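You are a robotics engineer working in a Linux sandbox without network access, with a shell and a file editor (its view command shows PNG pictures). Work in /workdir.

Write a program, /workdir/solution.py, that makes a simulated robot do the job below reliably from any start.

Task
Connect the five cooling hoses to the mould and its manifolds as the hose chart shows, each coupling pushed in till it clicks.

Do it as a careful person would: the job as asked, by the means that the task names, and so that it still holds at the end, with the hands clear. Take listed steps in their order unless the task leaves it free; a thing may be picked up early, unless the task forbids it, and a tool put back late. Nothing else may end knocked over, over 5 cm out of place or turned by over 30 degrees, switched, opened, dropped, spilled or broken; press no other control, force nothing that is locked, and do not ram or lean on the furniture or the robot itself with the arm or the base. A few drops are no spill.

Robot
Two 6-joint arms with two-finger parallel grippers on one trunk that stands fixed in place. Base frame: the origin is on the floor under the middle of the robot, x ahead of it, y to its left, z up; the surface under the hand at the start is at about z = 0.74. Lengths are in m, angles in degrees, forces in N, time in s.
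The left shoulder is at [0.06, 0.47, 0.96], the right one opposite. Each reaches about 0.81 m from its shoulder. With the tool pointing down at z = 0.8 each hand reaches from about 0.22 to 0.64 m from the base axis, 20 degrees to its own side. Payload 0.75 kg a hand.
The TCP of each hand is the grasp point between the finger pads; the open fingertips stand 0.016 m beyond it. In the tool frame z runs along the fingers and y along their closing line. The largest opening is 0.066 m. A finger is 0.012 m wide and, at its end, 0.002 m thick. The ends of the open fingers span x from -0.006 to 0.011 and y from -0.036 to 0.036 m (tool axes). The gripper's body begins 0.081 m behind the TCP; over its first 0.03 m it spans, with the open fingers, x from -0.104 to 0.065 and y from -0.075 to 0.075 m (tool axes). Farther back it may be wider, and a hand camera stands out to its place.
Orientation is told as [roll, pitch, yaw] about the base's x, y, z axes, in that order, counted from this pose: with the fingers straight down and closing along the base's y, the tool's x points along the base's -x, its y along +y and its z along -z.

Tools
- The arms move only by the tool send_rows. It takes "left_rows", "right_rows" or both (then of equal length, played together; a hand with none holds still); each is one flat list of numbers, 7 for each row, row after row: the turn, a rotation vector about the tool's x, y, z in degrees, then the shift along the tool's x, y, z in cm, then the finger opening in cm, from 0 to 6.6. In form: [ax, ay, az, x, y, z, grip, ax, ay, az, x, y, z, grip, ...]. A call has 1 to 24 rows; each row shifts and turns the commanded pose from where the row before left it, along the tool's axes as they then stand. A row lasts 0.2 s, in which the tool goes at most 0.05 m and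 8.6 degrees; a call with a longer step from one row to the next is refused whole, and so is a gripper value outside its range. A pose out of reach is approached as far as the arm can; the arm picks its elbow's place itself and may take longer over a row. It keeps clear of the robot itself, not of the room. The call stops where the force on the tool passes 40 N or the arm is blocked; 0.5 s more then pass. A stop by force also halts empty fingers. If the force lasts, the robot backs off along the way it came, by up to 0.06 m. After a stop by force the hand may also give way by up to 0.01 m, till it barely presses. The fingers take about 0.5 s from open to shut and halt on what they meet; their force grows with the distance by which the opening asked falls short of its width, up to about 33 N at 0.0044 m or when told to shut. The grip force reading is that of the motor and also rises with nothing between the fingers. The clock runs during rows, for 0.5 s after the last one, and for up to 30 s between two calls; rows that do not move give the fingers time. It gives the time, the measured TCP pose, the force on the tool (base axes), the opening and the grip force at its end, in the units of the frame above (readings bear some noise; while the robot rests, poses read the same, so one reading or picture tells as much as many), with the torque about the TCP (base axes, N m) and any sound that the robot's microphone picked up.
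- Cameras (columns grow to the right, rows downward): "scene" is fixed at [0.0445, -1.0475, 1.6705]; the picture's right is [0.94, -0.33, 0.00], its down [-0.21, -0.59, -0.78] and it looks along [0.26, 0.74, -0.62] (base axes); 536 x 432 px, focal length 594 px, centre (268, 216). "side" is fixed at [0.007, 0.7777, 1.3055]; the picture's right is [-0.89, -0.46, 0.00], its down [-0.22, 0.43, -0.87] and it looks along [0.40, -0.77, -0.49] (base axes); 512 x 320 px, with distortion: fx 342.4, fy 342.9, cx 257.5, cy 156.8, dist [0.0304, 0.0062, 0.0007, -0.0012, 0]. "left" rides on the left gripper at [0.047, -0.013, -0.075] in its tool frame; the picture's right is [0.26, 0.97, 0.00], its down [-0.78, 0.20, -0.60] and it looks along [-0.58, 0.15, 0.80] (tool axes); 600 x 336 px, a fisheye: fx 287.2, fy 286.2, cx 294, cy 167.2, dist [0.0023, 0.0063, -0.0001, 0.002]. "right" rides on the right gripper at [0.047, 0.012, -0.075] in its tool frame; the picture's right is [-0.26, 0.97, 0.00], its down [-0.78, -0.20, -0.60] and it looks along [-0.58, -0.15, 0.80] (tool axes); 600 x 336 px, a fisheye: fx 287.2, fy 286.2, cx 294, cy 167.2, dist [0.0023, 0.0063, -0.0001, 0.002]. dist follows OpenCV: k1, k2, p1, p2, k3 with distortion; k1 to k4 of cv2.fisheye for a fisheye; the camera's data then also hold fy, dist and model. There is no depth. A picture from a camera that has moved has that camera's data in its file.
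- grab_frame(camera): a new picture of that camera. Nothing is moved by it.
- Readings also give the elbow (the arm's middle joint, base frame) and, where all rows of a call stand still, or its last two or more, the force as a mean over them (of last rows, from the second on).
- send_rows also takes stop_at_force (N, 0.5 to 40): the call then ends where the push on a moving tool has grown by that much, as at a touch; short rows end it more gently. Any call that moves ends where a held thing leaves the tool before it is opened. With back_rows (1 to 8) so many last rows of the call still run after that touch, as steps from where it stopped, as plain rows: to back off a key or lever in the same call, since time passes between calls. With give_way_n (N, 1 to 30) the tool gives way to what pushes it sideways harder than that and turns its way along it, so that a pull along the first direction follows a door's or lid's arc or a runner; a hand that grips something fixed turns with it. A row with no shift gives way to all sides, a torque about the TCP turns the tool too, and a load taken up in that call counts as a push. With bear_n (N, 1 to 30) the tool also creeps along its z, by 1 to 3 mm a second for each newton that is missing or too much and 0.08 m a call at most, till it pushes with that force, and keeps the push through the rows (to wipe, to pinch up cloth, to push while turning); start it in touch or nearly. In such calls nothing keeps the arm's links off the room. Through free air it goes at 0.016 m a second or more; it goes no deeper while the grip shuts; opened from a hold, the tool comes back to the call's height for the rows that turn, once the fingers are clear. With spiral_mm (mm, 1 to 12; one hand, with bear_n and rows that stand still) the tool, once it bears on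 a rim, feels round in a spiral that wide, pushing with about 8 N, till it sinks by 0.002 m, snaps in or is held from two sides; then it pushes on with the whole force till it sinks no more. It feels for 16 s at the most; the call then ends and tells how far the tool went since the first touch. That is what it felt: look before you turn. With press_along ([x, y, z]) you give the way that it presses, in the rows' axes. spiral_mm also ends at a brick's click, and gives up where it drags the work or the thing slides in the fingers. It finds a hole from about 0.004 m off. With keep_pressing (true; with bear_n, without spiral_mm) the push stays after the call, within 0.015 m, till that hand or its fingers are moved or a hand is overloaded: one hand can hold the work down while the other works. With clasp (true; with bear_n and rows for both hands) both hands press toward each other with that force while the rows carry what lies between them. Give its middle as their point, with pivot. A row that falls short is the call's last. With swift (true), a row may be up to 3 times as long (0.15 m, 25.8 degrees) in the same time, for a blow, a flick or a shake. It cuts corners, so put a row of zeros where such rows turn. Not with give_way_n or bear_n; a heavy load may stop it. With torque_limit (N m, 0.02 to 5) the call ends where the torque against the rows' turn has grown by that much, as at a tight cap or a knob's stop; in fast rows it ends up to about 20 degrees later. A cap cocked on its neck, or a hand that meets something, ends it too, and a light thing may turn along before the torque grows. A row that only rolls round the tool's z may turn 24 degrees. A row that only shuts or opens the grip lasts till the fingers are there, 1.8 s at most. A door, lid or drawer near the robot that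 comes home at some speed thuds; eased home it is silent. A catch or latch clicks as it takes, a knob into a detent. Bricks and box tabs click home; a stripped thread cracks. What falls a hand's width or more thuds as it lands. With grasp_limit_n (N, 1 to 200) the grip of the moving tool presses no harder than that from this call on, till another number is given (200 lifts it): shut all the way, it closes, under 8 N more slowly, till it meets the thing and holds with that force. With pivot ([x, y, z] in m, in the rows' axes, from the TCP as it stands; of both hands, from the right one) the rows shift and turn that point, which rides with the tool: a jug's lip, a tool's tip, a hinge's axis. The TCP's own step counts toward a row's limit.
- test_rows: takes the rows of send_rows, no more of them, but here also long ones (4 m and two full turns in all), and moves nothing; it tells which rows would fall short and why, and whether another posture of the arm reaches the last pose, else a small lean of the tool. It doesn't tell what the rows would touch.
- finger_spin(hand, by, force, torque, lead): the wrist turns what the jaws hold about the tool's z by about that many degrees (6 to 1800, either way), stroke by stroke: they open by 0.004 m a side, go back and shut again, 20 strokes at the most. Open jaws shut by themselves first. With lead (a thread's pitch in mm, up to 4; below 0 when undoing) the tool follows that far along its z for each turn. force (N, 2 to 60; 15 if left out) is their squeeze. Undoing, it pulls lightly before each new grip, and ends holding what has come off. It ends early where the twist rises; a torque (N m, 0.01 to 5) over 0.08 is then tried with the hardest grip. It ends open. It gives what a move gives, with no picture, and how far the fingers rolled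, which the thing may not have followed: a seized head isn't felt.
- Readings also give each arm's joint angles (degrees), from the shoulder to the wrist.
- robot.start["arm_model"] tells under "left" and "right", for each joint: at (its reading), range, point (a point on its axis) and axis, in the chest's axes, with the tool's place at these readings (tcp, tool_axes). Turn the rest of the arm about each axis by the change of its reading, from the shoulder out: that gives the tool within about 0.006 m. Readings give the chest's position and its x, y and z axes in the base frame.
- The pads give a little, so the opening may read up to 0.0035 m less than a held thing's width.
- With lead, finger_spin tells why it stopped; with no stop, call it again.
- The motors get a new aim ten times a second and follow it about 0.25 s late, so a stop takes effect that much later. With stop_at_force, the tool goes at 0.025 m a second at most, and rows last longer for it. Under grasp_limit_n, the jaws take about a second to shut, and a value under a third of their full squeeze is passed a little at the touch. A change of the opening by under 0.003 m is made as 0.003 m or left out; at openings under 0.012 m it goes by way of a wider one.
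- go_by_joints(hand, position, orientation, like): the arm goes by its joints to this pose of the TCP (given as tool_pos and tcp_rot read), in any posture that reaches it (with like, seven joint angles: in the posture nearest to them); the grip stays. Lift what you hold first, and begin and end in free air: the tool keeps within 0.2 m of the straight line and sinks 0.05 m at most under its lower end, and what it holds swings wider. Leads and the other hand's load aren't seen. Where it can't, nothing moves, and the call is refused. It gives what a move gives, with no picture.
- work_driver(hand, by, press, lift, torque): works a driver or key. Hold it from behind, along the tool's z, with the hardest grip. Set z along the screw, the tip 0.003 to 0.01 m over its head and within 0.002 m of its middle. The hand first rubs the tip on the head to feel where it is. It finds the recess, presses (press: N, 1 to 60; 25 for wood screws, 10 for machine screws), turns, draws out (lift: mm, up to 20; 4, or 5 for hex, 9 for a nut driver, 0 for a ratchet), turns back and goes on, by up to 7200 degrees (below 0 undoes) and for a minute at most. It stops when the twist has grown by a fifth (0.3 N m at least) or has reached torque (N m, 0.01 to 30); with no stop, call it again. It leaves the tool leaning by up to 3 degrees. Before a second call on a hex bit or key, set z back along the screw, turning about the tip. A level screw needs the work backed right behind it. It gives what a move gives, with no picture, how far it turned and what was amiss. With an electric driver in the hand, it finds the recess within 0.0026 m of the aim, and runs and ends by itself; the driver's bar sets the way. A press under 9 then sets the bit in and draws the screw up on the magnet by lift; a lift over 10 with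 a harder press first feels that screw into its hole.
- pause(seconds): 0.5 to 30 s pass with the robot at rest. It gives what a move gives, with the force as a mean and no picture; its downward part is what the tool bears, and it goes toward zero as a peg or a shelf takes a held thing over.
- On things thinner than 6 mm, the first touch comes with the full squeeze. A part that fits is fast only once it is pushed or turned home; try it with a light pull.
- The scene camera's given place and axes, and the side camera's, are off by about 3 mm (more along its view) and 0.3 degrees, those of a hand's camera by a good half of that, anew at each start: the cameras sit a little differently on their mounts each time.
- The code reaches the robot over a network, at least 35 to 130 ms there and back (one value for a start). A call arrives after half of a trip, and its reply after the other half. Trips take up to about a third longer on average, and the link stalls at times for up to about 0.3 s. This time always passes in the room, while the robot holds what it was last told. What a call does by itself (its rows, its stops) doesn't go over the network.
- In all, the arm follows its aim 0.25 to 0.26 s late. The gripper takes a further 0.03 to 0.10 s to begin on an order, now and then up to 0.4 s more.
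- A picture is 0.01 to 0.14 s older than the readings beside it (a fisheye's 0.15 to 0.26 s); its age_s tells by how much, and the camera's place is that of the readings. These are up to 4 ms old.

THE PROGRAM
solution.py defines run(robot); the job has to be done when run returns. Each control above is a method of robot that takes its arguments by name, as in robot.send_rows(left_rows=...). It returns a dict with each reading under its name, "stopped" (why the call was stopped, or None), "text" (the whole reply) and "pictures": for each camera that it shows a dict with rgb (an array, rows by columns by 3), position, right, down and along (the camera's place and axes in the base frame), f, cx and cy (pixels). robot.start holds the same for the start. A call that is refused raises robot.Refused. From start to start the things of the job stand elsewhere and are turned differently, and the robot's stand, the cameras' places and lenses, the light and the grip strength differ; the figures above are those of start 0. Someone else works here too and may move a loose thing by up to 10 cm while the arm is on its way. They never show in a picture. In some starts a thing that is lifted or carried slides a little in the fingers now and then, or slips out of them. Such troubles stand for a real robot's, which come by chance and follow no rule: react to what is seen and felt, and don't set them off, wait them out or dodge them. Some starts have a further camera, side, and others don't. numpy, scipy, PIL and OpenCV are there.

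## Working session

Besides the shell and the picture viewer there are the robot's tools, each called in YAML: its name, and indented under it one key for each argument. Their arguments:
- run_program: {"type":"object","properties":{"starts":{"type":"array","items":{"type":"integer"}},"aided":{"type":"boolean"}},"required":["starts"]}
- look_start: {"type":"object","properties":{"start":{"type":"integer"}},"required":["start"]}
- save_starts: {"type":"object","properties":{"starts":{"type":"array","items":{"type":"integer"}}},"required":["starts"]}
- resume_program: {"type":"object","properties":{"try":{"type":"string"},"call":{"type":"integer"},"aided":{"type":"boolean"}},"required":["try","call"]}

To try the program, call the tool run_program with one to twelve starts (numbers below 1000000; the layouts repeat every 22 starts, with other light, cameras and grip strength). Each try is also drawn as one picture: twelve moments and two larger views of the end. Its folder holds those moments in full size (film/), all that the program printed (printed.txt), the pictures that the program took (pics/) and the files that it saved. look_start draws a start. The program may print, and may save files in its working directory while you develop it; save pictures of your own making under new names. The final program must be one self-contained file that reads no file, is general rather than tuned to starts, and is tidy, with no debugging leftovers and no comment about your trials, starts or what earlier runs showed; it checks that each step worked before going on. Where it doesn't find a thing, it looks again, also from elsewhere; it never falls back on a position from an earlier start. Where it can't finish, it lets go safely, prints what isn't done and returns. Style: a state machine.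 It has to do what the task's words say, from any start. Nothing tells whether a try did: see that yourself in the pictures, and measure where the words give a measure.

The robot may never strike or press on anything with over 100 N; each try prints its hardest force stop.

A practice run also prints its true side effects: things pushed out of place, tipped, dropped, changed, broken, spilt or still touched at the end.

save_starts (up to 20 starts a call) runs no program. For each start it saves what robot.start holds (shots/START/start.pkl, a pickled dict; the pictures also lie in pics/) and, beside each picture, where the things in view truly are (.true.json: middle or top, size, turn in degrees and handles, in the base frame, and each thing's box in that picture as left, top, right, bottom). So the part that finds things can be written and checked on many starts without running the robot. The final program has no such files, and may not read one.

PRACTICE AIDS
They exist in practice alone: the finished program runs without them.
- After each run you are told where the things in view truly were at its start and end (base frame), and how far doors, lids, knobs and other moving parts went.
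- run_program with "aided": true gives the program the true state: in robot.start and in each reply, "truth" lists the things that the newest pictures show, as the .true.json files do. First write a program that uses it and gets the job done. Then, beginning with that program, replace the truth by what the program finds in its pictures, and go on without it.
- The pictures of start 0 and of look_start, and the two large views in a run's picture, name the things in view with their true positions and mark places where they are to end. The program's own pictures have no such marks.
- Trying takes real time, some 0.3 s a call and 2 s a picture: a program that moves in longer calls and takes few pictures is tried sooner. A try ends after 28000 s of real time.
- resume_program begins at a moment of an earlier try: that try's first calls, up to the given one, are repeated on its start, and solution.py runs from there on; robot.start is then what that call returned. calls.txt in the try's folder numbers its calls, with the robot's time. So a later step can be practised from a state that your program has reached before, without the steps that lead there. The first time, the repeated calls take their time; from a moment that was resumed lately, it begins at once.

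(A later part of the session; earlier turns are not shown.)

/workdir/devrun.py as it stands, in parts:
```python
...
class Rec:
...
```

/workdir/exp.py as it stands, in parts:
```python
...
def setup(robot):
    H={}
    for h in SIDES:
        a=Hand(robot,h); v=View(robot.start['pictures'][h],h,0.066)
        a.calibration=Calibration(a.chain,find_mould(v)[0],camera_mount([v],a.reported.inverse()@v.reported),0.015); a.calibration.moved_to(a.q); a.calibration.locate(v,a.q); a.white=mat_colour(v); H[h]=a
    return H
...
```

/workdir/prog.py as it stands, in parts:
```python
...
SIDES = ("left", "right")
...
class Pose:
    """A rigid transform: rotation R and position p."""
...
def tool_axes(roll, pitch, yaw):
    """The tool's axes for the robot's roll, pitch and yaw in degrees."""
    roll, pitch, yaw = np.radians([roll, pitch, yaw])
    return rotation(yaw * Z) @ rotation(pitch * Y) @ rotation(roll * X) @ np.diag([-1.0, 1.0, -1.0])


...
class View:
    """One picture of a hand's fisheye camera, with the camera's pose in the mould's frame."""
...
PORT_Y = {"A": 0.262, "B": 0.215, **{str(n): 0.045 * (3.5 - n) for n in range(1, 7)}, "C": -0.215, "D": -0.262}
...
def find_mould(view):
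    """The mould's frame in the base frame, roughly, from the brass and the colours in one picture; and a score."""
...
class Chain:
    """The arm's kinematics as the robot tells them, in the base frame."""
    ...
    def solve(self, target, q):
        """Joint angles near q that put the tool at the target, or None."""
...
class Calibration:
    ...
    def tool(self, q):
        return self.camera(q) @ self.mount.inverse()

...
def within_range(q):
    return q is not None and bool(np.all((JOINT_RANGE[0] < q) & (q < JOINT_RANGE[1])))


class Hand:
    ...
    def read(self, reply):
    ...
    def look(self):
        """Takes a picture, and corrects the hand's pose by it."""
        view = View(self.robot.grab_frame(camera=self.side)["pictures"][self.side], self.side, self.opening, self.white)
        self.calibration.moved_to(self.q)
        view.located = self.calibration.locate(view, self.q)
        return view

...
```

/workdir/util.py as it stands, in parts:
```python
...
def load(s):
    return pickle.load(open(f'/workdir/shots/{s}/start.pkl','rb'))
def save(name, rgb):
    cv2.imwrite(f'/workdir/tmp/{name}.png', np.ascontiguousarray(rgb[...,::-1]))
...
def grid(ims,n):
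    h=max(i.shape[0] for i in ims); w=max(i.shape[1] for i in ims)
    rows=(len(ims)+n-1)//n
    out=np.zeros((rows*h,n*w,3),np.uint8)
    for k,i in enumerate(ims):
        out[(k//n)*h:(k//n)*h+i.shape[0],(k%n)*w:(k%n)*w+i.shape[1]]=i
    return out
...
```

```bash
cd /workdir; cat src/e_coupling.py src/f_hand.py
```

```text
# ---------------------------------------------------------------- couplings
# Places along a coupling's axis count from its middle toward its nose.

TAIL, SLEEVE_END, COLLAR_START, COLLAR_END, NOSE_TIP = -0.026, -0.0158, 0.0043, 0.012, 0.0269
SLEEVE_RADIUS, COLLAR_RADIUS, NOSE_RADIUS, FERRULE_RADIUS, HOSE_RADIUS = 0.0077, 0.0078, 0.00416, 0.0055, 0.0042
NOSE_ROUNDING, LYING_HEIGHT = 0.0035, 0.008
COLOURS = ("blue", "black", "red")
COLOUR_STEP = {"blue": (BLUE, -1), "black": (LIGHT, 1), "red": (RED, -1)}
LYING = np.diag([0.004, 0.004, 0.0015, 0.12, 0.12, 0.04]) ** 2


class Coupling:
    """A coupling's colour, middle and axis."""

    def __init__(self, colour, middle, axis):
        self.colour, self.middle, self.axis = colour, np.asarray(middle, float), unit(axis)

    def at(self, place):
        return self.middle + np.multiply.outer(place, self.axis)

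    def moved(self, pose):
        return Coupling(self.colour, pose(self.middle), pose.R @ self.axis)

    def plus(self, twist):
        return Coupling(self.colour, self.middle + twist[:3], self.axis + twist[3:])

    def outline(self, eye):
        """Edge points as seen from the eye: points, tangents, outward directions, and the colour step at each."""
        step, brass = COLOUR_STEP[self.colour], (YELLOW, -1)
        onto = (step[0], -step[1])
        sight = eye - self.middle
        lengthwise = sight @ self.axis
        front = sight - lengthwise * self.axis
        distance, front = np.linalg.norm(front), unit(front)
        flank = np.cross(self.axis, front)
        rows = []

        def sides(places, radius, kind):
            sine = min(radius / distance, 0.9)
            for place, sign in itertools.product(places, (1, -1)):
                outward = sine * front + sign * math.sqrt(1 - sine ** 2) * flank
                rows.append((*self.at(place) + radius * outward, *self.axis, *outward, *kind))

        def ring(place, radius, angles, way, kind):
            for angle in np.radians(angles):
                radial, tangent = math.cos(angle) * front + math.sin(angle) * flank, math.cos(angle) * flank - math.sin(angle) * front
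                rows.append((*self.at(place) + radius * radial, *tangent, *way * self.axis, *kind))

        sides(np.linspace(-0.014, 0.003, 7), SLEEVE_RADIUS, step)
        sides((0.0065, 0.0085, 0.0105), COLLAR_RADIUS, brass)
        shaded = COLLAR_END + 0.0064 * max(0, (COLLAR_END - lengthwise) / distance)
        sides([place for place in (0.015, 0.017, 0.019, 0.021, 0.0225) if place > shaded], NOSE_RADIUS, brass)
        ring(COLLAR_START, SLEEVE_RADIUS, range(-60, 61, 15), 1, step if self.colour == "red" else (YELLOW, 1))
        if lengthwise < SLEEVE_END:
            ring(SLEEVE_END, FERRULE_RADIUS, range(-60, 61, 20), 1, onto)
            ring(COLLAR_END, COLLAR_RADIUS, (-70, -55, 55, 70), 1, brass)
        else:
            ring(SLEEVE_END, SLEEVE_RADIUS, range(-60, 61, 20), -1, step)
        ring(TAIL, HOSE_RADIUS if lengthwise < TAIL else FERRULE_RADIUS, range(-45, 46, 30), 1, step)
        centre = self.at(NOSE_TIP - NOSE_ROUNDING)
        toward = unit(eye - centre)
        ahead = unit(self.axis - (self.axis @ toward) * toward)
        for angle in np.radians(range(-60, 61, 20)):
            outward = math.cos(angle) * ahead + math.sin(angle) * flank
            rim = (NOSE_RADIUS - NOSE_ROUNDING) * unit(outward - (outward @ self.axis) * self.axis)
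            rows.append((*centre + rim + NOSE_ROUNDING * outward, *np.cross(toward, outward), *outward, *brass))
        rows = np.array(rows)
        return rows[:, :3], rows[:, 3:6], rows[:, 6:9], rows[:, 9].astype(int), rows[:, 10]

    def fitted(self, views, spread, reaches=(6, 4, 3, 2, 2)):
        """The coupling drawn onto its edges in the views, with the count and share of the edges that agree."""
        prior, twist = np.linalg.inv(spread), np.zeros(6)
        for reach in reaches:
            now, slopes, misses, tried = self.plus(twist), [], [], 0
            for view in views:
                points, tangents, outward, channel, sign = now.outline(view.pose.p)
                pixels, normals = view.normals(points, tangents, outward)
                use = view.shows(pixels)
                found, spots = view.edges(pixels, normals, channel, sign, reach, least=2.5)
                found &= use
                tried += use.sum()
                slope = view.slopes(points, normals)
                turning = np.cross(np.cross(points - now.middle, slope), now.axis)
                slopes.append(np.c_[slope, turning][found])
                misses.append(((pixels - spots) * normals).sum(1)[found])
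            slope, miss, change = np.concatenate(slopes), np.concatenate(misses), np.zeros(6)
            for _ in range(4):
                left = miss + slope @ change
                weight = 1 / (1 + (left / (0.3 * reach)) ** 2) ** 2 / (0.3 * reach) ** 2
                information = slope.T @ (slope * weight[:, None]) + prior
                change -= np.linalg.solve(information, slope.T @ (weight * left) + prior @ (twist + change))
            twist = twist + change
        result = self.plus(twist)
        result.agree = int((np.abs(miss + slope @ change) < 0.8).sum())
        result.share, result.spread = result.agree / max(tried, 1), np.linalg.inv(information)
        return result


def likeness(view, middles, axes):
    """How much the picture looks like a coupling of each colour at each of many poses (0 to 1), and the share in sight."""
    sight = view.pose.p - middles
    front = unit(sight - (sight * axes).sum(1)[:, None] * axes)
    flank = np.cross(axes, front)

    def patch(places, radius, across):
        points = np.array([middles + place * axes + aside * flank + math.sqrt(max(radius ** 2 - aside ** 2, 0)) * front
                           for place in places for aside in across])
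        pixels = view.project(points)
        shown = view.shows(pixels, 1)
        return lambda layer, unseen: np.where(shown, view.sample(layer, pixels), unseen).mean(0), shown.mean(0)

    collar, collar_shown = patch((0.0068, 0.0102), SLEEVE_RADIUS, (-0.0058, 0, 0.0058))
    nose, nose_shown = patch((0.016, 0.020, 0.0235), NOSE_RADIUS, (-0.002, 0.002))
    around, _ = patch((0.023, 0.028), 0, (-0.0075, 0.0075))
    ahead, _ = patch((0.034,), 0, (0,))
    sleeve, sleeve_shown = patch((-0.0135, -0.008, -0.003, 0.002), SLEEVE_RADIUS, (-0.0055, 0, 0.0055))
    ferrule, _ = patch((-0.0215,), FERRULE_RADIUS, (-0.002, 0.002))
    beside, _ = patch((-0.010, 0.0), 0, (-0.0112, 0.0112))
    brass, blue, red = (view.shades[name] for name in ("brass", "blue", "red"))
    coloured = np.maximum(np.maximum(blue, red), brass)
    shared = 0.3 * collar(brass, 0.6) + 0.15 * nose(brass, 0.6) - 0.2 * around(brass, 0.1) - 0.05 * ahead(brass, 0.1) + \
        0.1 * (1 - ferrule(coloured, 0.3))
    lit = collar(view.smooth[..., 0], MAT_LEVEL) + 10
    black = np.clip((0.62 - sleeve(view.channels[LIGHT], 0.3 * MAT_LEVEL) / lit) / 0.25, 0, 1) * (1 - sleeve(coloured, 0.3))
    scores = [shared + 0.45 * sleeve(blue, 0.6) - 0.1 * beside(blue, 0.1), shared + 0.42 * black,
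              shared + 0.45 * sleeve(red, 0.6) - 0.1 * beside(red, 0.1)]
    return np.array(scores), (collar_shown + nose_shown + 2 * sleeve_shown) / 4


def lying_couplings(view):
    """The couplings that the view shows lying on the table."""
    brass = cv2.morphologyEx(((view.shades["brass"] > 0.5) & ~view.hidden).astype(np.uint8), cv2.MORPH_OPEN, disc(1))
    count, labels, stats, centres = cv2.connectedComponentsWithStats(brass)
    yaw, place, aside = (g.ravel() for g in np.meshgrid(np.radians(np.arange(0, 360, 9)), np.arange(0.006, 0.021, 0.0028), (-0.002, 0, 0.002)))
    axes = np.stack([np.cos(yaw), np.sin(yaw), 0 * yaw], 1)
    offsets = place[:, None] * axes + aside[:, None] * np.cross(Z, axes)
    found = []
    for label in range(1, count):
        spot = view.on_level(centres[label], LYING_HEIGHT)
        distance = np.linalg.norm(spot - view.pose.p)
        area = stats[label, cv2.CC_STAT_AREA] * (distance / view.focal[0]) ** 2
        if distance > 0.45 or area < 50e-6 or behind_mould(view.pose.p, spot):
            continue
        pixels = np.argwhere(labels == label)[:, ::-1].astype(np.float32)
        parts = int(min(area / 330e-6 + 1, 4))
        cv2.setRNGSeed(0)
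        for seed in cv2.kmeans(pixels, parts, None, (cv2.TERM_CRITERIA_MAX_ITER, 10, 0), 2, cv2.KMEANS_PP_CENTERS)[2]:
            middles = view.on_level(seed, LYING_HEIGHT) - offsets
            scores, shown = likeness(view, middles, axes)
            colour, best = np.unravel_index(scores.argmax(), scores.shape)
            if scores[colour, best] < 0.6 or shown[best] < 0.6:
                continue
            reach = max(3.0, 0.0025 * view.focal[0] / distance)
            fit = Coupling(COLOURS[colour], middles[best], axes[best]).fitted([view], LYING, (reach, reach, 3, 2, 2))
            fit.score, fit.distance = float(likeness(view, fit.middle[None], fit.axis[None])[0][colour, 0]), distance
            if fit.score > 0.6 and fit.agree >= 14:
                found.append(fit)
    return distinct(sorted(found, key=lambda c: -c.score - c.share), 0.011)


def distinct(couplings, apart):
    kept = []
    for coupling in couplings:
        if all(np.linalg.norm(coupling.at(0.008) - other.at(0.008)) > apart for other in kept):
            kept.append(coupling)
    return kept
# ---------------------------------------------------------------- moving a hand

JOINT_RANGE = np.radians([(-170, -90, 24, -150, 12, -170), (170, 67, 160, 150, 122, 170)])
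WIDE_OPEN = 0.066


class Trouble(Exception):
    """A step did not work out; the job goes on from a safe state."""


def between(a, b, share):
    return a.plus(share * b.minus(a))


def within_range(q):
    return q is not None and bool(np.all((JOINT_RANGE[0] < q) & (q < JOINT_RANGE[1])))


class Hand:
    """One arm with its gripper and camera. All poses are true poses in the mould's frame.

    A joint starts to turn only when its command leads it by its friction's play, so every move is sent with that lead.
    """

    PLAY = np.radians([0.13, 0.77, 0.40, 0.13, 0.21, 0.15])
    SAG = np.radians([0.0, -0.38, 0.15, 0.0, 0.0, 0.0])
    STIFFNESS = np.array([62.0, 300.0, 277.0, 70.0, 200.0, 50.0])

    def __init__(self, robot, side):
        self.robot, self.side = robot, side
        self.chain = Chain(robot.start, side)
        self.read(robot.start)
        self.play = -self.SAG
        self.grip = WIDE_OPEN
        self.calibration = None
        self.white = None

    def read(self, reply):
        side = self.side
        self.reported = Pose(tool_axes(*reply[side + "_tcp_rot"]), reply[side + "_tool_pos"])
        angles = np.radians(np.array(reply[side + "_joint angles"])[JOINTS])
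        solved = self.chain.solve(self.reported, angles)
        self.q = angles if solved is None or np.abs(solved - angles).max() > 0.02 else solved
        self.opening, self.text = reply[side + "_opening"], reply.get("text", "")
        self.force = np.array(reply.get(side + "_mean force", reply[side + "_ft_force"]))

    @property
    def pose(self):
        return self.calibration.tool(self.q)

    def look(self):
        """Takes a picture, and corrects the hand's pose by it."""
        view = View(self.robot.grab_frame(camera=self.side)["pictures"][self.side], self.side, self.opening, self.white)
        self.calibration.moved_to(self.q)
        view.located = self.calibration.locate(view, self.q)
        return view

    def joints_along(self, poses, q):
        """The joint angles for a chain of poses, or None if one is out of reach."""
        path = []
        for pose in poses:
            q = self.calibration.joints_for(pose, q)
            if not within_range(q):
                return None
            path.append(q)
        return path

    def steps_through(self, targets, pace):
        """One pose for each row on the way through the targets, gentle at both ends."""
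        corners = [self.pose, *targets]
        gaps = [b.minus(a) for a, b in zip(corners, corners[1:])]
        marks = np.cumsum([0] + [max(np.linalg.norm(gap[:3]) / pace, np.linalg.norm(gap[3:]) / (3.4 * pace), 1e-6) for gap in gaps])
        speeds = [0.5, 0.25, 0.1]
        while sum(speeds) < marks[-1]:
            speeds.insert(min(1, len(speeds) - 3), 1.0 if len(speeds) > 3 else 0.5)
        poses = []
        for mark in np.cumsum(speeds) / sum(speeds) * marks[-1]:
            k = min(np.searchsorted(marks, mark), len(gaps)) - 1
            poses.append(between(corners[k], corners[k + 1], (mark - marks[k]) / (marks[k + 1] - marks[k])))
        return poses

    def go(self, *targets, grip=None, pace=0.032, **options):
        """Moves in straight lines through the targets. Gives the reason for an early stop, or None."""
        path = self.joints_along(self.steps_through(targets, pace), self.q)
        if path is None:
            raise Trouble("a pose is out of the %s arm's reach" % self.side)
        return self.follow(path, grip, **options)

    def follow(self, path, grip=None, touching=False, **options):
        self.grip = self.grip if grip is None else grip
        q, play, aims = self.q, self.play, []
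        for goal in path:
            q, play = goal, np.clip(play + 12 * (goal - q), -self.PLAY, self.PLAY)
            aims.append(goal + play)
        stopped = self.command(aims, **options)
        if not touching:
            self.play = np.clip(self.play, -self.PLAY, self.PLAY)
        return stopped

    def lead_for(self, force, point):
        """How far the joints' commands must lead them for the hand to push with this force at this point."""
        _, axes, points = self.chain.links(self.q)
        to_base = self.chain.pose(self.q) @ self.pose.inverse()
        return (np.cross(to_base(point) - points, to_base.R @ force) * axes).sum(1) / self.STIFFNESS

    def command(self, aims, **options):
        """Sends the rows that take the joints' commands through the aims."""
        aim, rows, reached = self.chain.pose(self.q + self.SAG + self.play), [], []
        for goal in aims:
            last, aim = aim, self.chain.pose(goal + self.SAG)
            gap = aim.minus(last)
            count = int(max(np.linalg.norm(gap[:3]) / 0.048, np.linalg.norm(gap[3:]) / 0.145)) + 1
            for k in range(count):
                axes = between(last, aim, k / count).R.T
                rows.append(np.r_[np.degrees(axes @ gap[3:]), 100 * axes @ gap[:3]] / count)
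                reached.append(goal)
        for k in range(0, len(rows), 23):
            stopped = self.send(rows[k:k + 23] + [np.zeros(6)] * (k + 23 >= len(rows)), **options)
            self.play = np.zeros(6) if stopped else reached[min(k + 22, len(rows) - 1)] - self.q
            if stopped:
                return stopped
        return None

    def send(self, rows, **options):
        flat = [float(number) for row in rows for number in (*row, 100 * self.grip)]
        reply = self.robot.send_rows(**{self.side + "_rows": flat}, **options)
        self.read(reply)
        return reply["stopped"]

    def set_grip(self, grip, **options):
        self.grip = grip
        return self.send([np.zeros(6)] * 3, **options)
```

```bash
cd /workdir; cat exp.py solution.py devrun.py rec.py util.py build.py
```

```text
from prog import *
from devrun import Rec
def setup(robot):
    H={}
    for h in SIDES:
        a=Hand(robot,h); v=View(robot.start['pictures'][h],h,0.066)
        a.calibration=Calibration(a.chain,find_mould(v)[0],camera_mount([v],a.reported.inverse()@v.reported),0.015); a.calibration.moved_to(a.q); a.calibration.locate(v,a.q); a.white=mat_colour(v); H[h]=a
    return H
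def extra(a):
    return '|'.join(l for l in a.text.split('\n') if not l.startswith(('t:','left_','right_','chest','left joints','right joints')))
def rep(n,a,T=None):
    print(n,a.pose.p*1e3,'err',None if T is None else a.pose.minus(T)*[1e3,1e3,1e3,57.3,57.3,57.3],'F',a.force,'open',a.opening,extra(a))
GRIP=np.array([0.0035,0,0.0115]); HELD=np.diag([.003,.0005,.003,.06,.02,.06])**2
def pick(a,near,pitch=-25,place=-0.006):
    Rg=tool_axes(0,pitch,0); a.go(Pose(Rg,np.r_[near,0.11]-0.03*X),grip=0.034)
    c=min(lying_couplings(a.look()),key=lambda c:np.linalg.norm(c.middle[:2]-near))
    for hgt in (0.05,0.02):
        Rg=tool_axes(0,pitch,np.degrees(np.arctan2(c.axis[1],c.axis[0]))); G=Pose(Rg,c.at(place)-Rg@GRIP); G.p[2]=0.008-(Rg@GRIP)[2]
        a.go(G.shifted(hgt*Z)); v=a.look(); c=c.fitted([v],LYING); print('seen',c.colour,c.middle*1e3,c.axis,c.share)
    Rg=tool_axes(0,pitch,np.degrees(np.arctan2(c.axis[1],c.axis[0]))); G=Pose(Rg,c.at(place)-Rg@GRIP); G.p[2]=0.007-(Rg@GRIP)[2]
    a.go(G,pace=0.012,touching=True); rep('down',a,G); a.set_grip(0); rep('shut',a,G)
    held=c.moved(a.pose.inverse()); held.middle[1]=0; held.axis[1]=0
    a.go(G.shifted(0.045*Z),pace=0.02)
    return held
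def measure(a,held):
    v=a.look(); t=held.fitted([view_of_the_grip(v,a.calibration.mount)],HELD)
    print('   held',t.middle*1e3,t.axis,t.agree,round(t.share,2),'mould',v.agree); return t
def aimed(held,port,gap,off=(0,0),roll=0):
    ax=held.axis; y=unit(Y-(Y@ax)*ax); Rt=rotation(np.radians(roll)*X)@np.array([ax,y,np.cross(ax,y)])
    return Pose(Rt,port_mouth(port)+[-gap,*off]-Rt@held.at(NOSE_TIP))
def tip(a,held,port): return (held.moved(a.pose).at(NOSE_TIP)-port_mouth(port))*1e3
def creep(a,held,port,gap,off=(0,0),gain=0.6):
    t=held.moved(a.pose).at(NOSE_TIP)-port_mouth(port); fw=max(-gap-t[0],0.001); lat=gain*(np.array(off)-t[1:])
    lat=lat*min(1,0.6*fw/(np.linalg.norm(lat)+1e-9)); d=a.pose.R.T@np.r_[fw,lat]
    a.send([np.r_[0,0,0,d*50]]*2)
import sys; sys.path.insert(0,'/workdir')
from exp import *
def run(robot):
    robot=Rec(robot)
    try: go(robot)
    finally: robot.save()
def go(robot):
    H=setup(robot); L,R=H['left'],H['right']
    R.go(Pose(tool_axes(0,0,0),[-0.25,-0.5,0.26]))
    held=pick(L,np.array([-0.096,0.144])); port='1'
    L.go(aimed(held,port,0.028)); held=measure(L,held); L.go(aimed(held,port,0.018),pace=0.01); print(tip(L,held,port))
    for gap in (0.013,0.009,0.006,0.0035,0.0015,0,-0.001):
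        creep(L,held,port,gap); print(gap,tip(L,held,port),L.force,extra(L))
        if gap in (0.009,): held=measure(L,held); print('   ',tip(L,held,port))
    p0=np.clip(L.play,-L.PLAY,L.PLAY); L.play=p0
    def truth():
        r=robot.grab_frame(camera='left'); print('      ',[ (t['centre'],t.get('yaw'),t.get('tilt')) for t in r['truth']['things'] if 'coupling' in t['name'] and t['centre'][2]>0.77] if isinstance(r['truth'],dict) else [ (t['centre'],t.get('yaw'),t.get('tilt')) for t in r['truth'] if 'coupling' in t['name'] and t['centre'][2]>0.77])
    truth()
    for F,S in ((4,0),(8,0),(10,0),(12,0),(14,0),(16,0),(18,0),(20,0),(22,-2),(24,-4),(26,-6),(28,-8),(30,-10),(10,0),(0,0)):
        s=L.command([L.q+p0+L.lead_for(F*X+S*Y,port_mouth(port))]); print('F',F,tip(L,held,port),L.force,L.opening,extra(L)); truth()
        if s: break
    robot.grab_frame(camera='side')
    for F in (-4,-8,0):
        L.command([L.q-p0+L.lead_for(F*X,port_mouth(port))]); print('F',F,tip(L,held,port),L.force,L.opening,extra(L)); truth()
    L.set_grip(0.028); L.look(); L.go(L.pose.shifted([-0.02,0,0.05])); L.look();  robot.grab_frame(camera='scene'); robot.grab_frame(camera='side')
import pickle, sys, numpy as np
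np.set_printoptions(precision=2,suppress=True,linewidth=200)
class Rec:
    def __init__(s,robot):
        s.robot=robot; s.start=robot.start; s.Refused=robot.Refused; s.LOG=[['start',{},robot.start,None]]
    def __getattr__(s,name):
        def f(**k):
            r=getattr(s.robot,name)(**k); s.LOG.append([name,k,r,None]); return r
        return f
    def save(s): pickle.dump(s.LOG,open('log.pkl','wb'))
from util import *
from prog import *
np.set_printoptions(precision=2,suppress=True,linewidth=200)
def views(path,sides=SIDES):
    L=pickle.load(open(path,'rb')); d=L[0][2]; out=[]
    for h in sides:
        ch=Chain(d,h); cal=None; r=d; white=None
        for e in L:
            if 't' in e[2]: r=e[2]
            if h in e[2].get('pictures',{}):
                v=View(e[2]['pictures'][h],h,r[h+'_opening'],white)
                T=Pose(tool_axes(*r[h+'_tcp_rot']),r[h+'_tool_pos']); q=ch.solve(T,np.radians(np.array(r[h+'_joint angles'])[JOINTS]))
                if cal is None: cal=Calibration(ch,find_mould(v)[0],camera_mount([v],T.inverse()@v.reported),0.015)
                cal.moved_to(q); v.ok=cal.locate(v,q); v.tool=cal.tool(q); v.mount=cal.mount; v.r=r; out.append(v)
                if white is None: white=mat_colour(v)
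    return out
def show(v,c,k=5,half=45,gain=1.3):
    px=v.project(c.middle); x0,y0=int(px[0])-half,int(px[1])-half
    im=up(np.clip(cv2.copyMakeBorder(v.rgb,300,300,300,300,0)[y0+300:y0+300+2*half,x0+300:x0+300+2*half]*gain,0,255).astype(np.uint8),k).copy()
    u=v.project(c.outline(v.pose.p)[0])
    for a,s in zip(u,v.shows(u)): cv2.circle(im,tuple(np.round((a-[x0,y0]+0.5)*k-0.5).astype(int)),1,(0,255,0) if s else (255,0,255),-1)
    return im
import pickle, numpy as np, cv2, json
def load(s):
    return pickle.load(open(f'/workdir/shots/{s}/start.pkl','rb'))
def save(name, rgb):
    cv2.imwrite(f'/workdir/tmp/{name}.png', np.ascontiguousarray(rgb[...,::-1]))
def up(im,k): return cv2.resize(im,None,fx=k,fy=k,interpolation=cv2.INTER_CUBIC)
def grid(ims,n):
    h=max(i.shape[0] for i in ims); w=max(i.shape[1] for i in ims)
    rows=(len(ims)+n-1)//n
    out=np.zeros((rows*h,n*w,3),np.uint8)
    for k,i in enumerate(ims):
        out[(k//n)*h:(k//n)*h+i.shape[0],(k%n)*w:(k%n)*w+i.shape[1]]=i
    return out
def scatter(series,title='',w=400,h=300,line=False):
    im=np.full((h,w,3),255,np.uint8)
    X=np.concatenate([np.asarray(s[0],float) for s in series]);Y=np.concatenate([np.asarray(s[1],float) for s in series])
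    x0,x1=np.nanmin(X),np.nanmax(X)+1e-9;y0,y1=np.nanmin(Y),np.nanmax(Y)+1e-9
    f=lambda x,y:(int(40+(x-x0)/(x1-x0)*(w-50)),int(h-25-(y-y0)/(y1-y0)*(h-45)))
    if x0<0<x1: cv2.line(im,f(0,y0),f(0,y1),(200,200,200))
    if y0<0<y1: cv2.line(im,f(x0,0),f(x1,0),(200,200,200))
    C=[(220,0,0),(0,150,0),(0,0,255),(200,150,0),(200,0,200),(0,170,170),(0,0,0)]
    for i,s in enumerate(series):
        pv=None
        for x,y in zip(s[0],s[1]):
            if not np.isfinite(x+y): continue
            cv2.circle(im,f(x,y),2,C[i%7],-1)
            if line and pv: cv2.line(im,pv,f(x,y),C[i%7])
            pv=f(x,y)
    for t,p in ((title,(45,12)),('%.3g'%y1,(0,25)),('%.3g'%y0,(0,h-25)),('%.3g'%x0,(35,h-8)),('%.3g'%x1,(w-45,h-8))): cv2.putText(im,t,p,0,0.4,(0,0,0))
    return im
import glob
def build():
    s='\n\n'.join(open(f).read().rstrip('\n')+'\n' for f in sorted(glob.glob('/workdir/src/*.py')))
    open('/workdir/prog.py','w').write(s)
if __name__=='__main__': build()
```

View /workdir/start0/pics/000_scene.png

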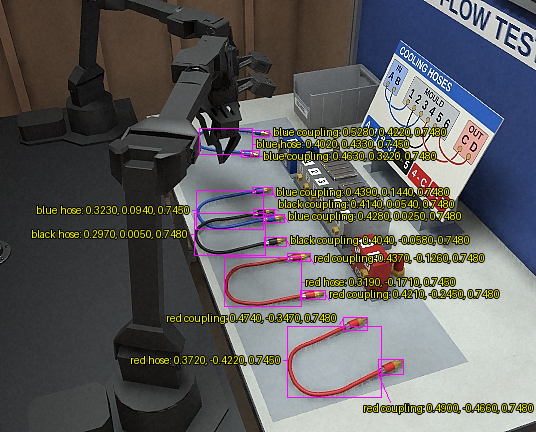

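```bash
cd /workdir; ls shots/0 shots/0/* | head -30; python3 -c "
import json,glob
f=glob.glob('shots/0/pics/*scene*.true.json')[0]
print(open(f).read()[:3500])"; ls runs; ls runs/006_start0 | head
```

```text
shots/0/start.pkl

shots/0:
pics
start.pkl

shots/0/pics:
000_left.json
000_left.png
000_left.true.json
000_right.json
000_right.png
000_right.true.json
000_scene.json
000_scene.png
000_scene.true.json
000_side.json
000_side.png
000_side.true.json
{"time_s": 0.0, "things": [{"name": "blue hose", "centre": [0.402, 0.433, 0.745], "corners": [[0.339, 0.419, 0.744], [0.443, 0.335, 0.748], [0.508, 0.436, 0.748], [0.381, 0.496, 0.744]], "top_z": 0.748, "box": [199, 128, 252, 154]}, {"name": "blue coupling", "centre": [0.528, 0.422, 0.748], "size": [0.016, 0.016, 0.052], "yaw": -123.0, "tilt": 90, "foot_top_z": [0.74, 0.756], "box": [252, 130, 269, 136]}, {"name": "blue coupling", "centre": [0.463, 0.322, 0.748], "size": [0.016, 0.016, 0.052], "yaw": -123.0, "tilt": 90, "foot_top_z": [0.74, 0.756], "box": [241, 150, 259, 157]}, {"name": "blue hose", "centre": [0.323, 0.094, 0.745], "corners": [[0.274, 0.051, 0.744], [0.404, 0.027, 0.748], [0.415, 0.146, 0.748], [0.274, 0.139, 0.744]], "top_z": 0.748, "box": [196, 190, 263, 229]}, {"name": "blue coupling", "centre": [0.439, 0.144, 0.748], "size": [0.016, 0.016, 0.052], "yaw": -95.0, "tilt": 90, "foot_top_z": [0.74, 0.756], "box": [252, 187, 272, 194]}, {"name": "blue coupling", "centre": [0.428, 0.025, 0.748], "size": [0.016, 0.016, 0.052], "yaw": -95.0, "tilt": 90, "foot_top_z": [0.74, 0.756], "box": [263, 214, 284, 222]}, {"name": "black hose", "centre": [0.297, 0.005, 0.748], "corners": [[0.242, -0.03, 0.745], [0.38, -0.056, 0.748], [0.39, 0.055, 0.748], [0.241, 0.042, 0.752]], "top_z": 0.752, "box": [194, 213, 265, 255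]}, {"name": "black coupling", "centre": [0.414, 0.054, 0.748], "size": [0.016, 0.016, 0.052], "yaw": -93.0, "tilt": 90, "foot_top_z": [0.739, 0.757], "box": [253, 209, 274, 217]}, {"name": "black coupling", "centre": [0.404, -0.058, 0.748], "size": [0.016, 0.016, 0.052], "yaw": -93.0, "tilt": 90, "foot_top_z": [0.739, 0.757], "box": [264, 237, 286, 246]}, {"name": "red hose", "centre": [0.319, -0.171, 0.745], "corners": [[0.261, -0.205, 0.744], [0.397, -0.242, 0.748], [0.413, -0.123, 0.748], [0.28, -0.119, 0.744]], "top_z": 0.748, "box": [224, 257, 301, 306]}, {"name": "red coupling", "centre": [0.437, -0.126, 0.748], "size": [0.016, 0.016, 0.052], "yaw": -97.0, "tilt": 90, "foot_top_z": [0.74, 0.756], "box": [287, 253, 310, 261]}, {"name": "red coupling", "centre": [0.421, -0.245, 0.748], "size": [0.016, 0.016, 0.052], "yaw": -97.0, "tilt": 90, "foot_top_z": [0.74, 0.756], "box": [300, 290, 325, 299]}, {"name": "red hose", "centre": [0.372, -0.422, 0.745], "corners": [[0.32, -0.381, 0.744], [0.325, -0.469, 0.744], [0.466, -0.469, 0.748], [0.45, -0.35, 0.748]], "top_z": 0.748, "box": [287, 326, 381, 397]}, {"name": "red coupling", "centre": [0.474, -0.347, 0.748], "size": [0.016, 0.016, 0.052], "yaw": -82.0, "tilt": 90, "foot_top_z": [0.74, 0.756], "box": [343, 317, 367, 330]}, {"name": "red coupling", "centre": [0.49, -0.466, 0.748], "size": [0.016, 0.016, 0.052], "yaw": -82.0, "tilt": 90, "foot_top_z": [0.74, 0.756], "box": [378, 359, 403, 374]}]}
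003_start13
004_start0
006_start0
006_start1
006_start4
007_start0
008_start0
009_start0
010_start0
011_start0
calls.txt
film
film.png
log.pkl
pics
printed.txt
solution.py
```

```bash
cd /workdir; cat > lay.py <<'E'
from util import *
from prog import *
import glob
from scipy.interpolate import CubicSpline
def truth(s):
    best=[]
    for c in ('scene','side','left','right'):
        try: t=json.load(open(f'shots/{s}/pics/000_{c}.true.json'))['things']
        except: continue
        if len(t)>len(best): best=t
    return best
def mould(s):
    d=load(s); out=[]
    for h in SIDES:
        v=View(d['pictures'][h],h,0.066); m,sc=find_mould(v); out.append((m.p,np.degrees(np.arctan2(m.R[1,0],m.R[0,0])),sc))
    return out
if __name__=='__main__':
  ims=[];MM={}
  for s in range(22):
    o=mould(s); p=np.mean([x[0] for x in o],0); print(s,[(np.round(x[0][:2],3).tolist(),round(x[1]),round(x[2],1)) for x in o], len(truth(s)))
    p=np.array([0.48 if p[0]<0.5 else 0.535,round(p[1]/0.05)*0.05]); MM[s]=p
    S=500; im=np.full((260,620,3),235,np.uint8)
    f=lambda q:(int(310-(q[1]-p[1])*S),int(50-(q[0]-p[0])*S))
    g=lambda x,y:(int(310-y*S),int(50-x*S))
    cv2.rectangle(im,g(0,0.141),g(0.1,-0.141),(120,120,120),-1)
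    cv2.rectangle(im,g(0,0.2855),g(0.045,0.1915),(60,60,220),-1); cv2.rectangle(im,g(0,-0.2855),g(0.045,-0.1915),(220,60,60),-1)
    for k,y in PORT_Y.items(): cv2.rectangle(im,g(-0.01,y+0.008),g(0,y-0.008),(200,160,40),-1)
    cv2.line(im,f((0.22,1)),f((0.22,-1)),(0,0,0)); cv2.line(im,f((0.2,0)),f((0.23,0)),(0,0,0))
    col={'blue':(30,60,220),'black':(0,0,0),'red':(220,30,30)}
    T=truth(s)
    for i,t in enumerate(T):
        c=col.get(t['name'].split()[0],(0,200,0))
        if 'coupling' in t['name']:
            a=np.radians(t['yaw']+90); d=np.array([np.cos(a),np.sin(a)]); m=np.array(t['centre'][:2])
            cv2.line(im,f(m-0.026*d),f(m+0.005*d),c,7); cv2.line(im,f(m+0.008*d),f(m+0.024*d),(200,160,40),5)
        elif 'hose' in t['name']:
            P=np.array(t['corners'])[:,:2]
            cv2.polylines(im,[np.array([f(q) for q in P])],True,c,1)
    cv2.putText(im,str(s),(5,20),0,0.7,(0,0,0),2); ims.append(im)
  pickle.dump(MM,open('tmp/moulds.pkl','wb'))
  save('a',grid(ims[:12],3)); save('b',grid(ims[12:],3))
E
python3 lay.py
```

```text
0 [([0.535, -0.005], 2, np.float64(5.2)), ([0.545, -0.03], -2, np.float64(6.9))] 15
1 [([0.515, 0.035], -8, np.float64(7.4)), ([0.535, 0.06], 0, np.float64(4.2))] 15
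2 [([0.495, 0.105], 2, np.float64(9.2)), ([0.47, 0.095], 2, np.float64(5.9))] 15
3 [([0.55, 0.06], 2, np.float64(5.4)), ([0.545, 0.035], 0, np.float64(5.1))] 15
4 [([0.555, 0.07], -2, np.float64(5.7)), ([0.53, 0.03], -2, np.float64(5.2))] 15
5 [([0.56, -0.04], 2, np.float64(5.3)), ([0.535, -0.085], 0, np.float64(6.0))] 15
6 [([0.53, 0.06], 2, np.float64(5.4)), ([0.535, 0.035], 8, np.float64(5.2))] 15
7 [([0.535, 0.085], 4, np.float64(6.2)), ([0.55, 0.095], 2, np.float64(5.1))] 15
8 [([0.55, 0.105], -4, np.float64(5.4)), ([0.545, 0.095], 2, np.float64(4.4))] 15
9 [([0.545, 0.06], -4, np.float64(5.4)), ([0.55, 0.055], -6, np.float64(5.2))] 15
10 [([0.52, 0.065], 0, np.float64(5.9)), ([0.545, 0.04], -8, np.float64(5.2))] 15
11 [([0.52, 0.1], -2, np.float64(6.1)), ([0.53, 0.08], 6, np.float64(4.3))] 15
12 [([0.54, 0.04], -4, np.float64(6.5)), ([0.56, 0.035], -6, np.float64(4.4))] 15
13 [([0.535, 0.04], -2, np.float64(6.8)), ([0.525, 0.045], 0, np.float64(5.2))] 15
14 [([0.55, 0.05], 0, np.float64(5.4)), ([0.55, 0.035], 0, np.float64(4.3))] 15
15 [([0.535, 0.07], 2, np.float64(6.0)), ([0.535, 0.075], 4, np.float64(5.2))] 15
16 [([0.54, 0.03], -6, np.float64(6.0)), ([0.54, 0.05], 2, np.float64(4.3))] 15
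17 [([0.535, 0.035], 2, np.float64(5.4)), ([0.535, 0.03], -4, np.float64(6.0))] 15
18 [([0.52, 0.08], 2, np.float64(5.5)), ([0.53, 0.105], -2, np.float64(4.5))] 15
19 [([0.52, 0.03], -2, np.float64(6.0)), ([0.545, 0.05], 2, np.float64(4.3))] 15
20 [([0.53, -0.085], 0, np.float64(3.7)), ([0.535, -0.06], -2, np.float64(6.0))] 15
21 [([0.545, -0.045], -6, np.float64(4.6)), ([0.545, -0.05], 2, np.float64(6.1))] 15
```

View /workdir/tmp/a.png

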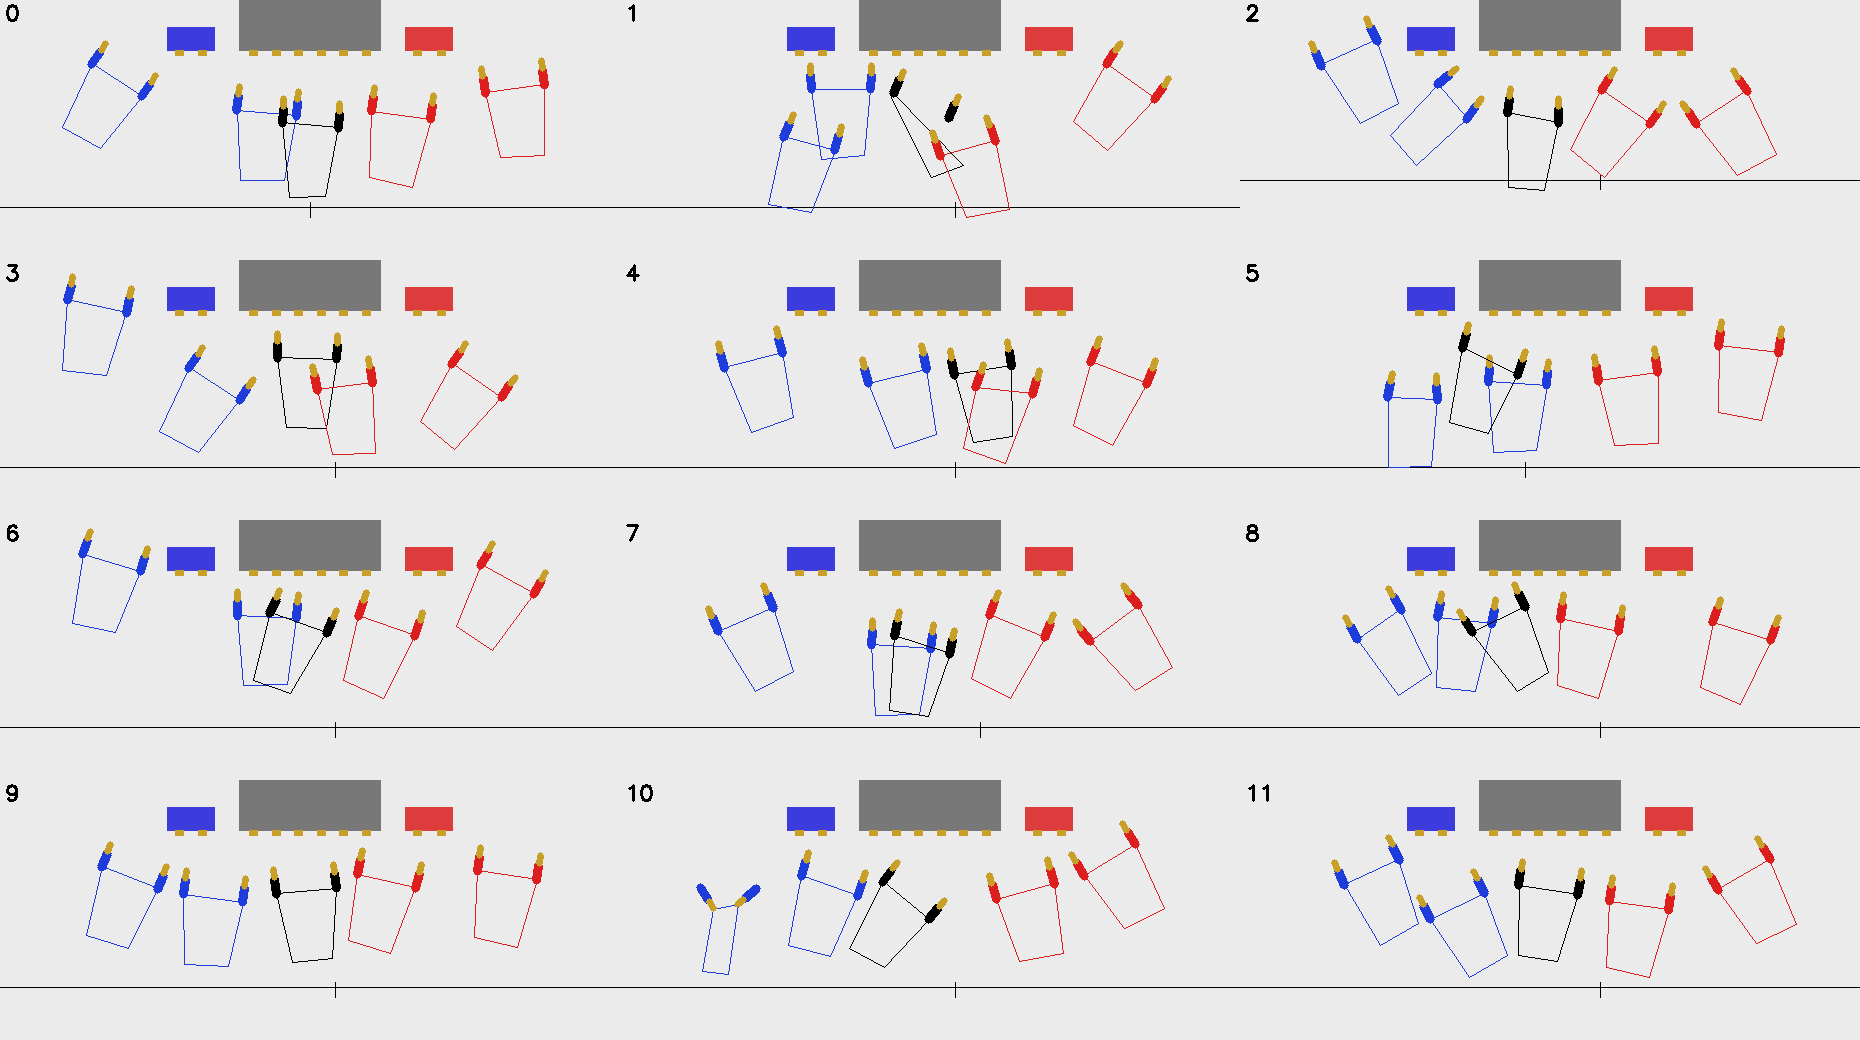

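View /workdir/tmp/b.png

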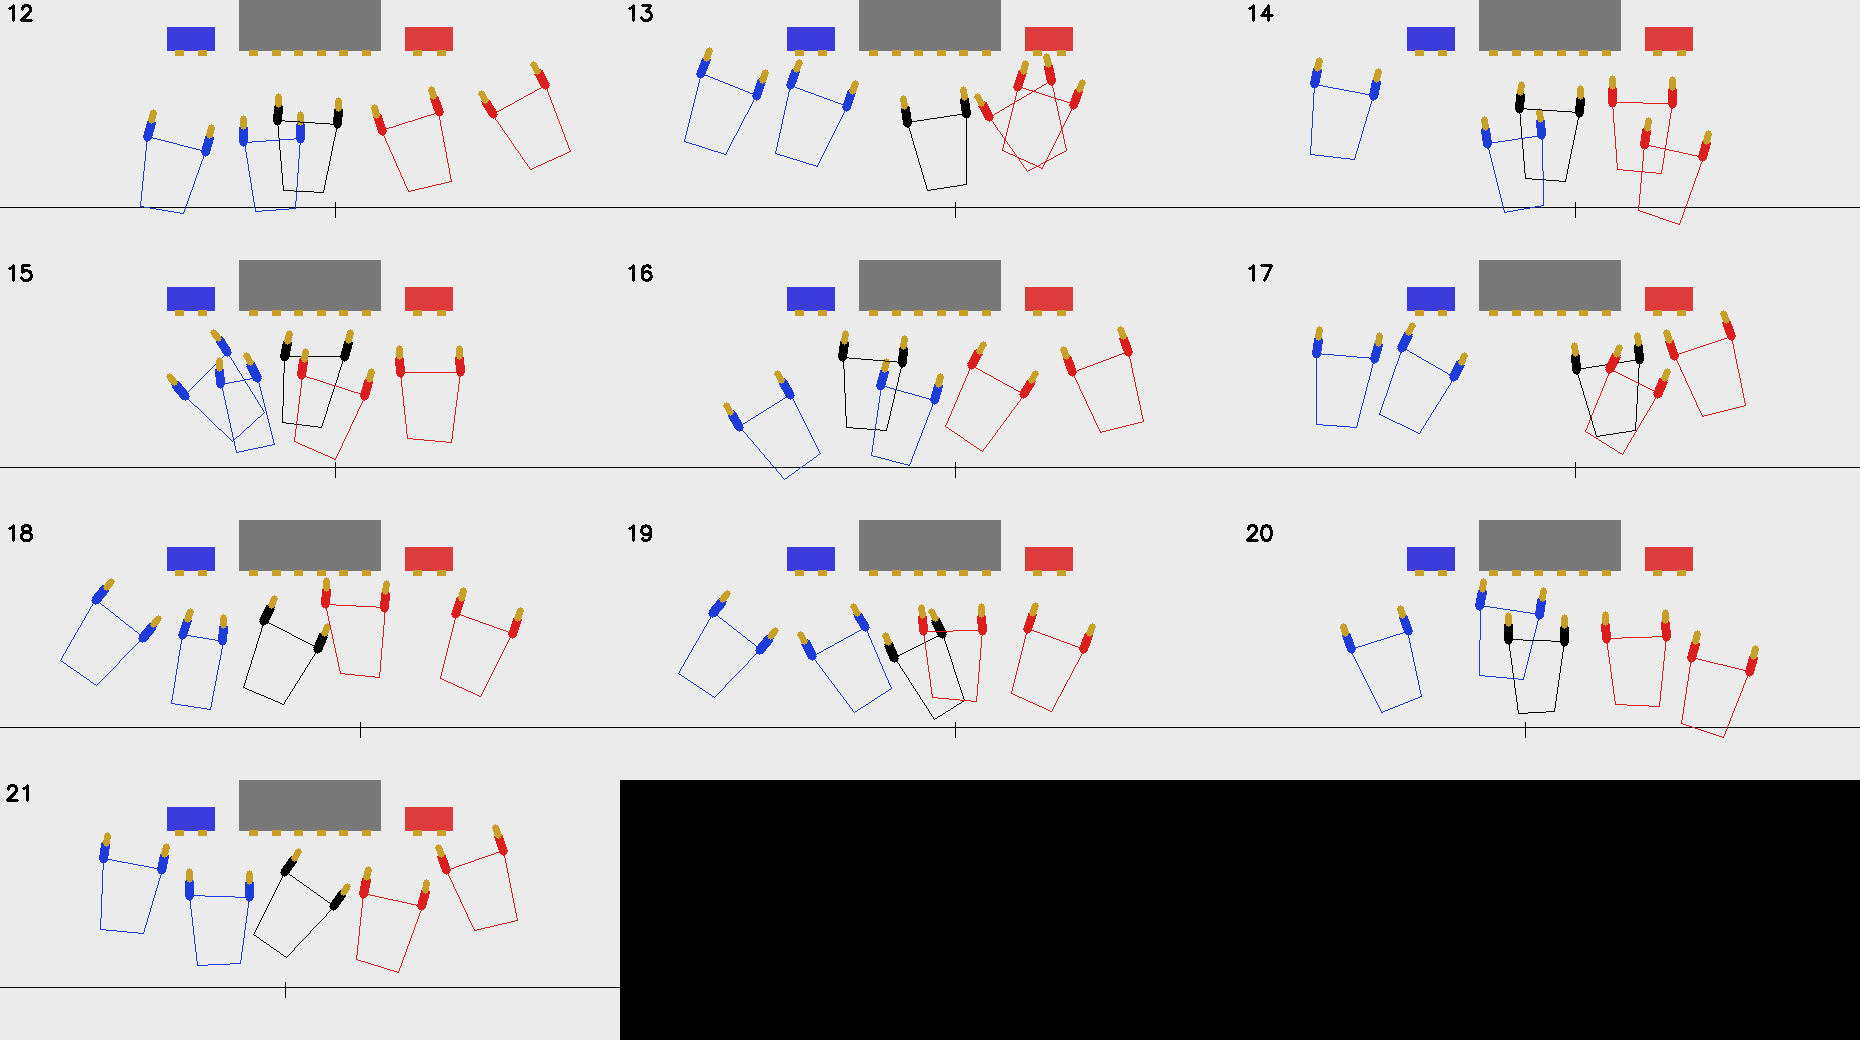

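```bash
cd /workdir; df -h . | tail -1; du -sh runs; cat > reach.py <<'E'
from util import *
from prog import *
np.set_printoptions(precision=2,suppress=True,linewidth=200)
d=load(0); ch=Chain(d,'left'); print(ch.points, ch.axes, ch.tool.p, np.degrees(ch.at))
q0=np.radians([52.5,19,74.4,0,87.6,52.2])
for pitch in (20,10,0):
  for x in (0.2,0.25,0.3):
    print(pitch,x,[ (lambda q: 'no' if not within_range(q) else '%d/%d'%tuple(np.degrees(q[[2,4]])))(ch.solve(Pose(tool_axes(0,pitch,0),[x,y,0.94]),ch.solve(Pose(tool_axes(0,0,0),[0.33,max(y,0.1)*0.7,0.98]),q0))) for y in (0.6,0.5,0.4,0.3,0.2,0.1,0,-0.1)])
E
python3 reach.py; cat runs/011_start0/calls.txt | head -20; ls runs/011_start0/pics | head; cat runs/011_start0/pics/*left.json | head -c 900
```

```text
/dev/vda        252G  2.0G   80G   3% /
394M	runs
[[0.06 0.47 0.91]
 [0.06 0.47 0.96]
 [0.15 0.35 1.22]
 [0.28 0.19 1.21]
 [0.34 0.11 1.21]
 [0.34 0.11 1.1 ]] [[ 0.    0.   -1.  ]
 [ 0.79  0.61  0.  ]
 [ 0.79  0.61  0.  ]
 [-0.61  0.79  0.06]
 [ 0.79  0.61  0.  ]
 [ 0.01 -0.01  1.  ]] [0.33 0.11 1.01] [52.47 18.96 74.35 -0.03 87.55 52.18]
20 0.2 ['132/80', '138/83', '136/82', '128/78', '113/77', '93/80', '64/89', 'no']
20 0.25 ['124/80', '129/82', '128/81', '120/80', '106/80', '85/84', '55/94', 'no']
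20 0.3 ['114/82', '120/83', '118/82', '111/82', '97/84', '76/89', '40/102', 'no']
10 0.2 ['136/73', '142/77', '140/76', '131/72', '116/71', '96/74', '68/84', 'no']
10 0.25 ['128/73', '134/75', '133/74', '124/72', '110/73', '90/77', '60/88', 'no']
10 0.3 ['120/73', '125/74', '124/74', '116/73', '102/75', '82/81', '49/93', 'no']
0 0.2 ['139/67', '146/72', '144/70', '135/66', '119/65', '99/69', '72/79', 'no']
0 0.25 ['133/65', '139/67', '138/67', '129/65', '114/66', '94/71', '66/81', 'no']
0 0.3 ['125/65', '131/65', '130/65', '121/65', '107/67', '87/73', '57/85', 'no']
1 7.9 s send_rows
2 10.5 s send_rows
3 10.6 s grab_frame
4 13.0 s send_rows
5 13.1 s grab_frame
6 14.8 s send_rows
7 14.9 s grab_frame
8 16.8 s send_rows
9 18.2 s send_rows
10 20.0 s send_rows
11 21.9 s send_rows
12 22.1 s grab_frame
13 23.8 s send_rows
14 24.8 s send_rows
15 25.8 s send_rows
16 25.9 s grab_frame
17 27.0 s send_rows
18 28.0 s send_rows
19 29.0 s send_rows
20 30.0 s send_rows
000_left.json
000_left.png
000_right.json
000_right.png
000_scene.json
000_scene.png
000_side.json
000_side.png
004_left.json
004_left.png
{"position": [0.2885, 0.0983, 1.0832], "right": [-0.2511, 0.9679, 0.0131], "down": [0.7813, 0.1946, 0.5931], "along": [0.5715, 0.1591, -0.8051], "f": 287.2, "cx": 294.0, "cy": 167.2, "fy": 286.2, "dist": [0.0023, 0.0063, -0.0001, 0.002], "model": "fisheye", "age_s": 0.193}{"position": [0.3297, 0.1338, 0.898], "right": [-0.2693, 0.9563, -0.1143], "down": [0.4534, 0.2306, 0.8609], "along": [0.8496, 0.18, -0.4957], "f": 287.2, "cx": 294.0, "cy": 167.2, "fy": 286.2, "dist": [0.0023, 0.0063, -0.0001, 0.002], "model": "fisheye", "age_s": 0.187}{"position": [0.3571, 0.1398, 0.8568], "right": [-0.1844, 0.9752, -0.1223], "down": [0.4683, 0.1967, 0.8614], "along": [0.864, 0.1016, -0.4931], "f":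 287.2, "cx": 294.0, "cy": 167.2, "fy": 286.2, "dist": [0.0023, 0.0063, -0.0001, 0.002], "model": "fisheye", "age_s": 0.19}{"position": [0.3584, 0.1395, 0.8259], "right": [-0.1929, 0.9723, -0.1325], "down": 
```

```bash
cd /workdir; cat > solution.py <<'E'
import sys; sys.path.insert(0,'/workdir')
from exp import *
def run(robot):
    robot=Rec(robot)
    try: go(robot)
    finally: robot.save()
def go(robot):
    H=setup(robot); L,R=H['left'],H['right']
    for a,s in ((R,-1),(L,1)):
        for y in (0.1,0.22,0.34,0.46) if s<0 else (-0.02,0.1,0.22,0.34,0.46):
            base=a.calibration.base
            a.go(base@Pose(tool_axes(0,14,0),[0.235,s*y,0.93]),pace=0.045); v=a.look(); print(a.side,y,v.located,v.agree)
E
echo ok
```

```text
ok
```

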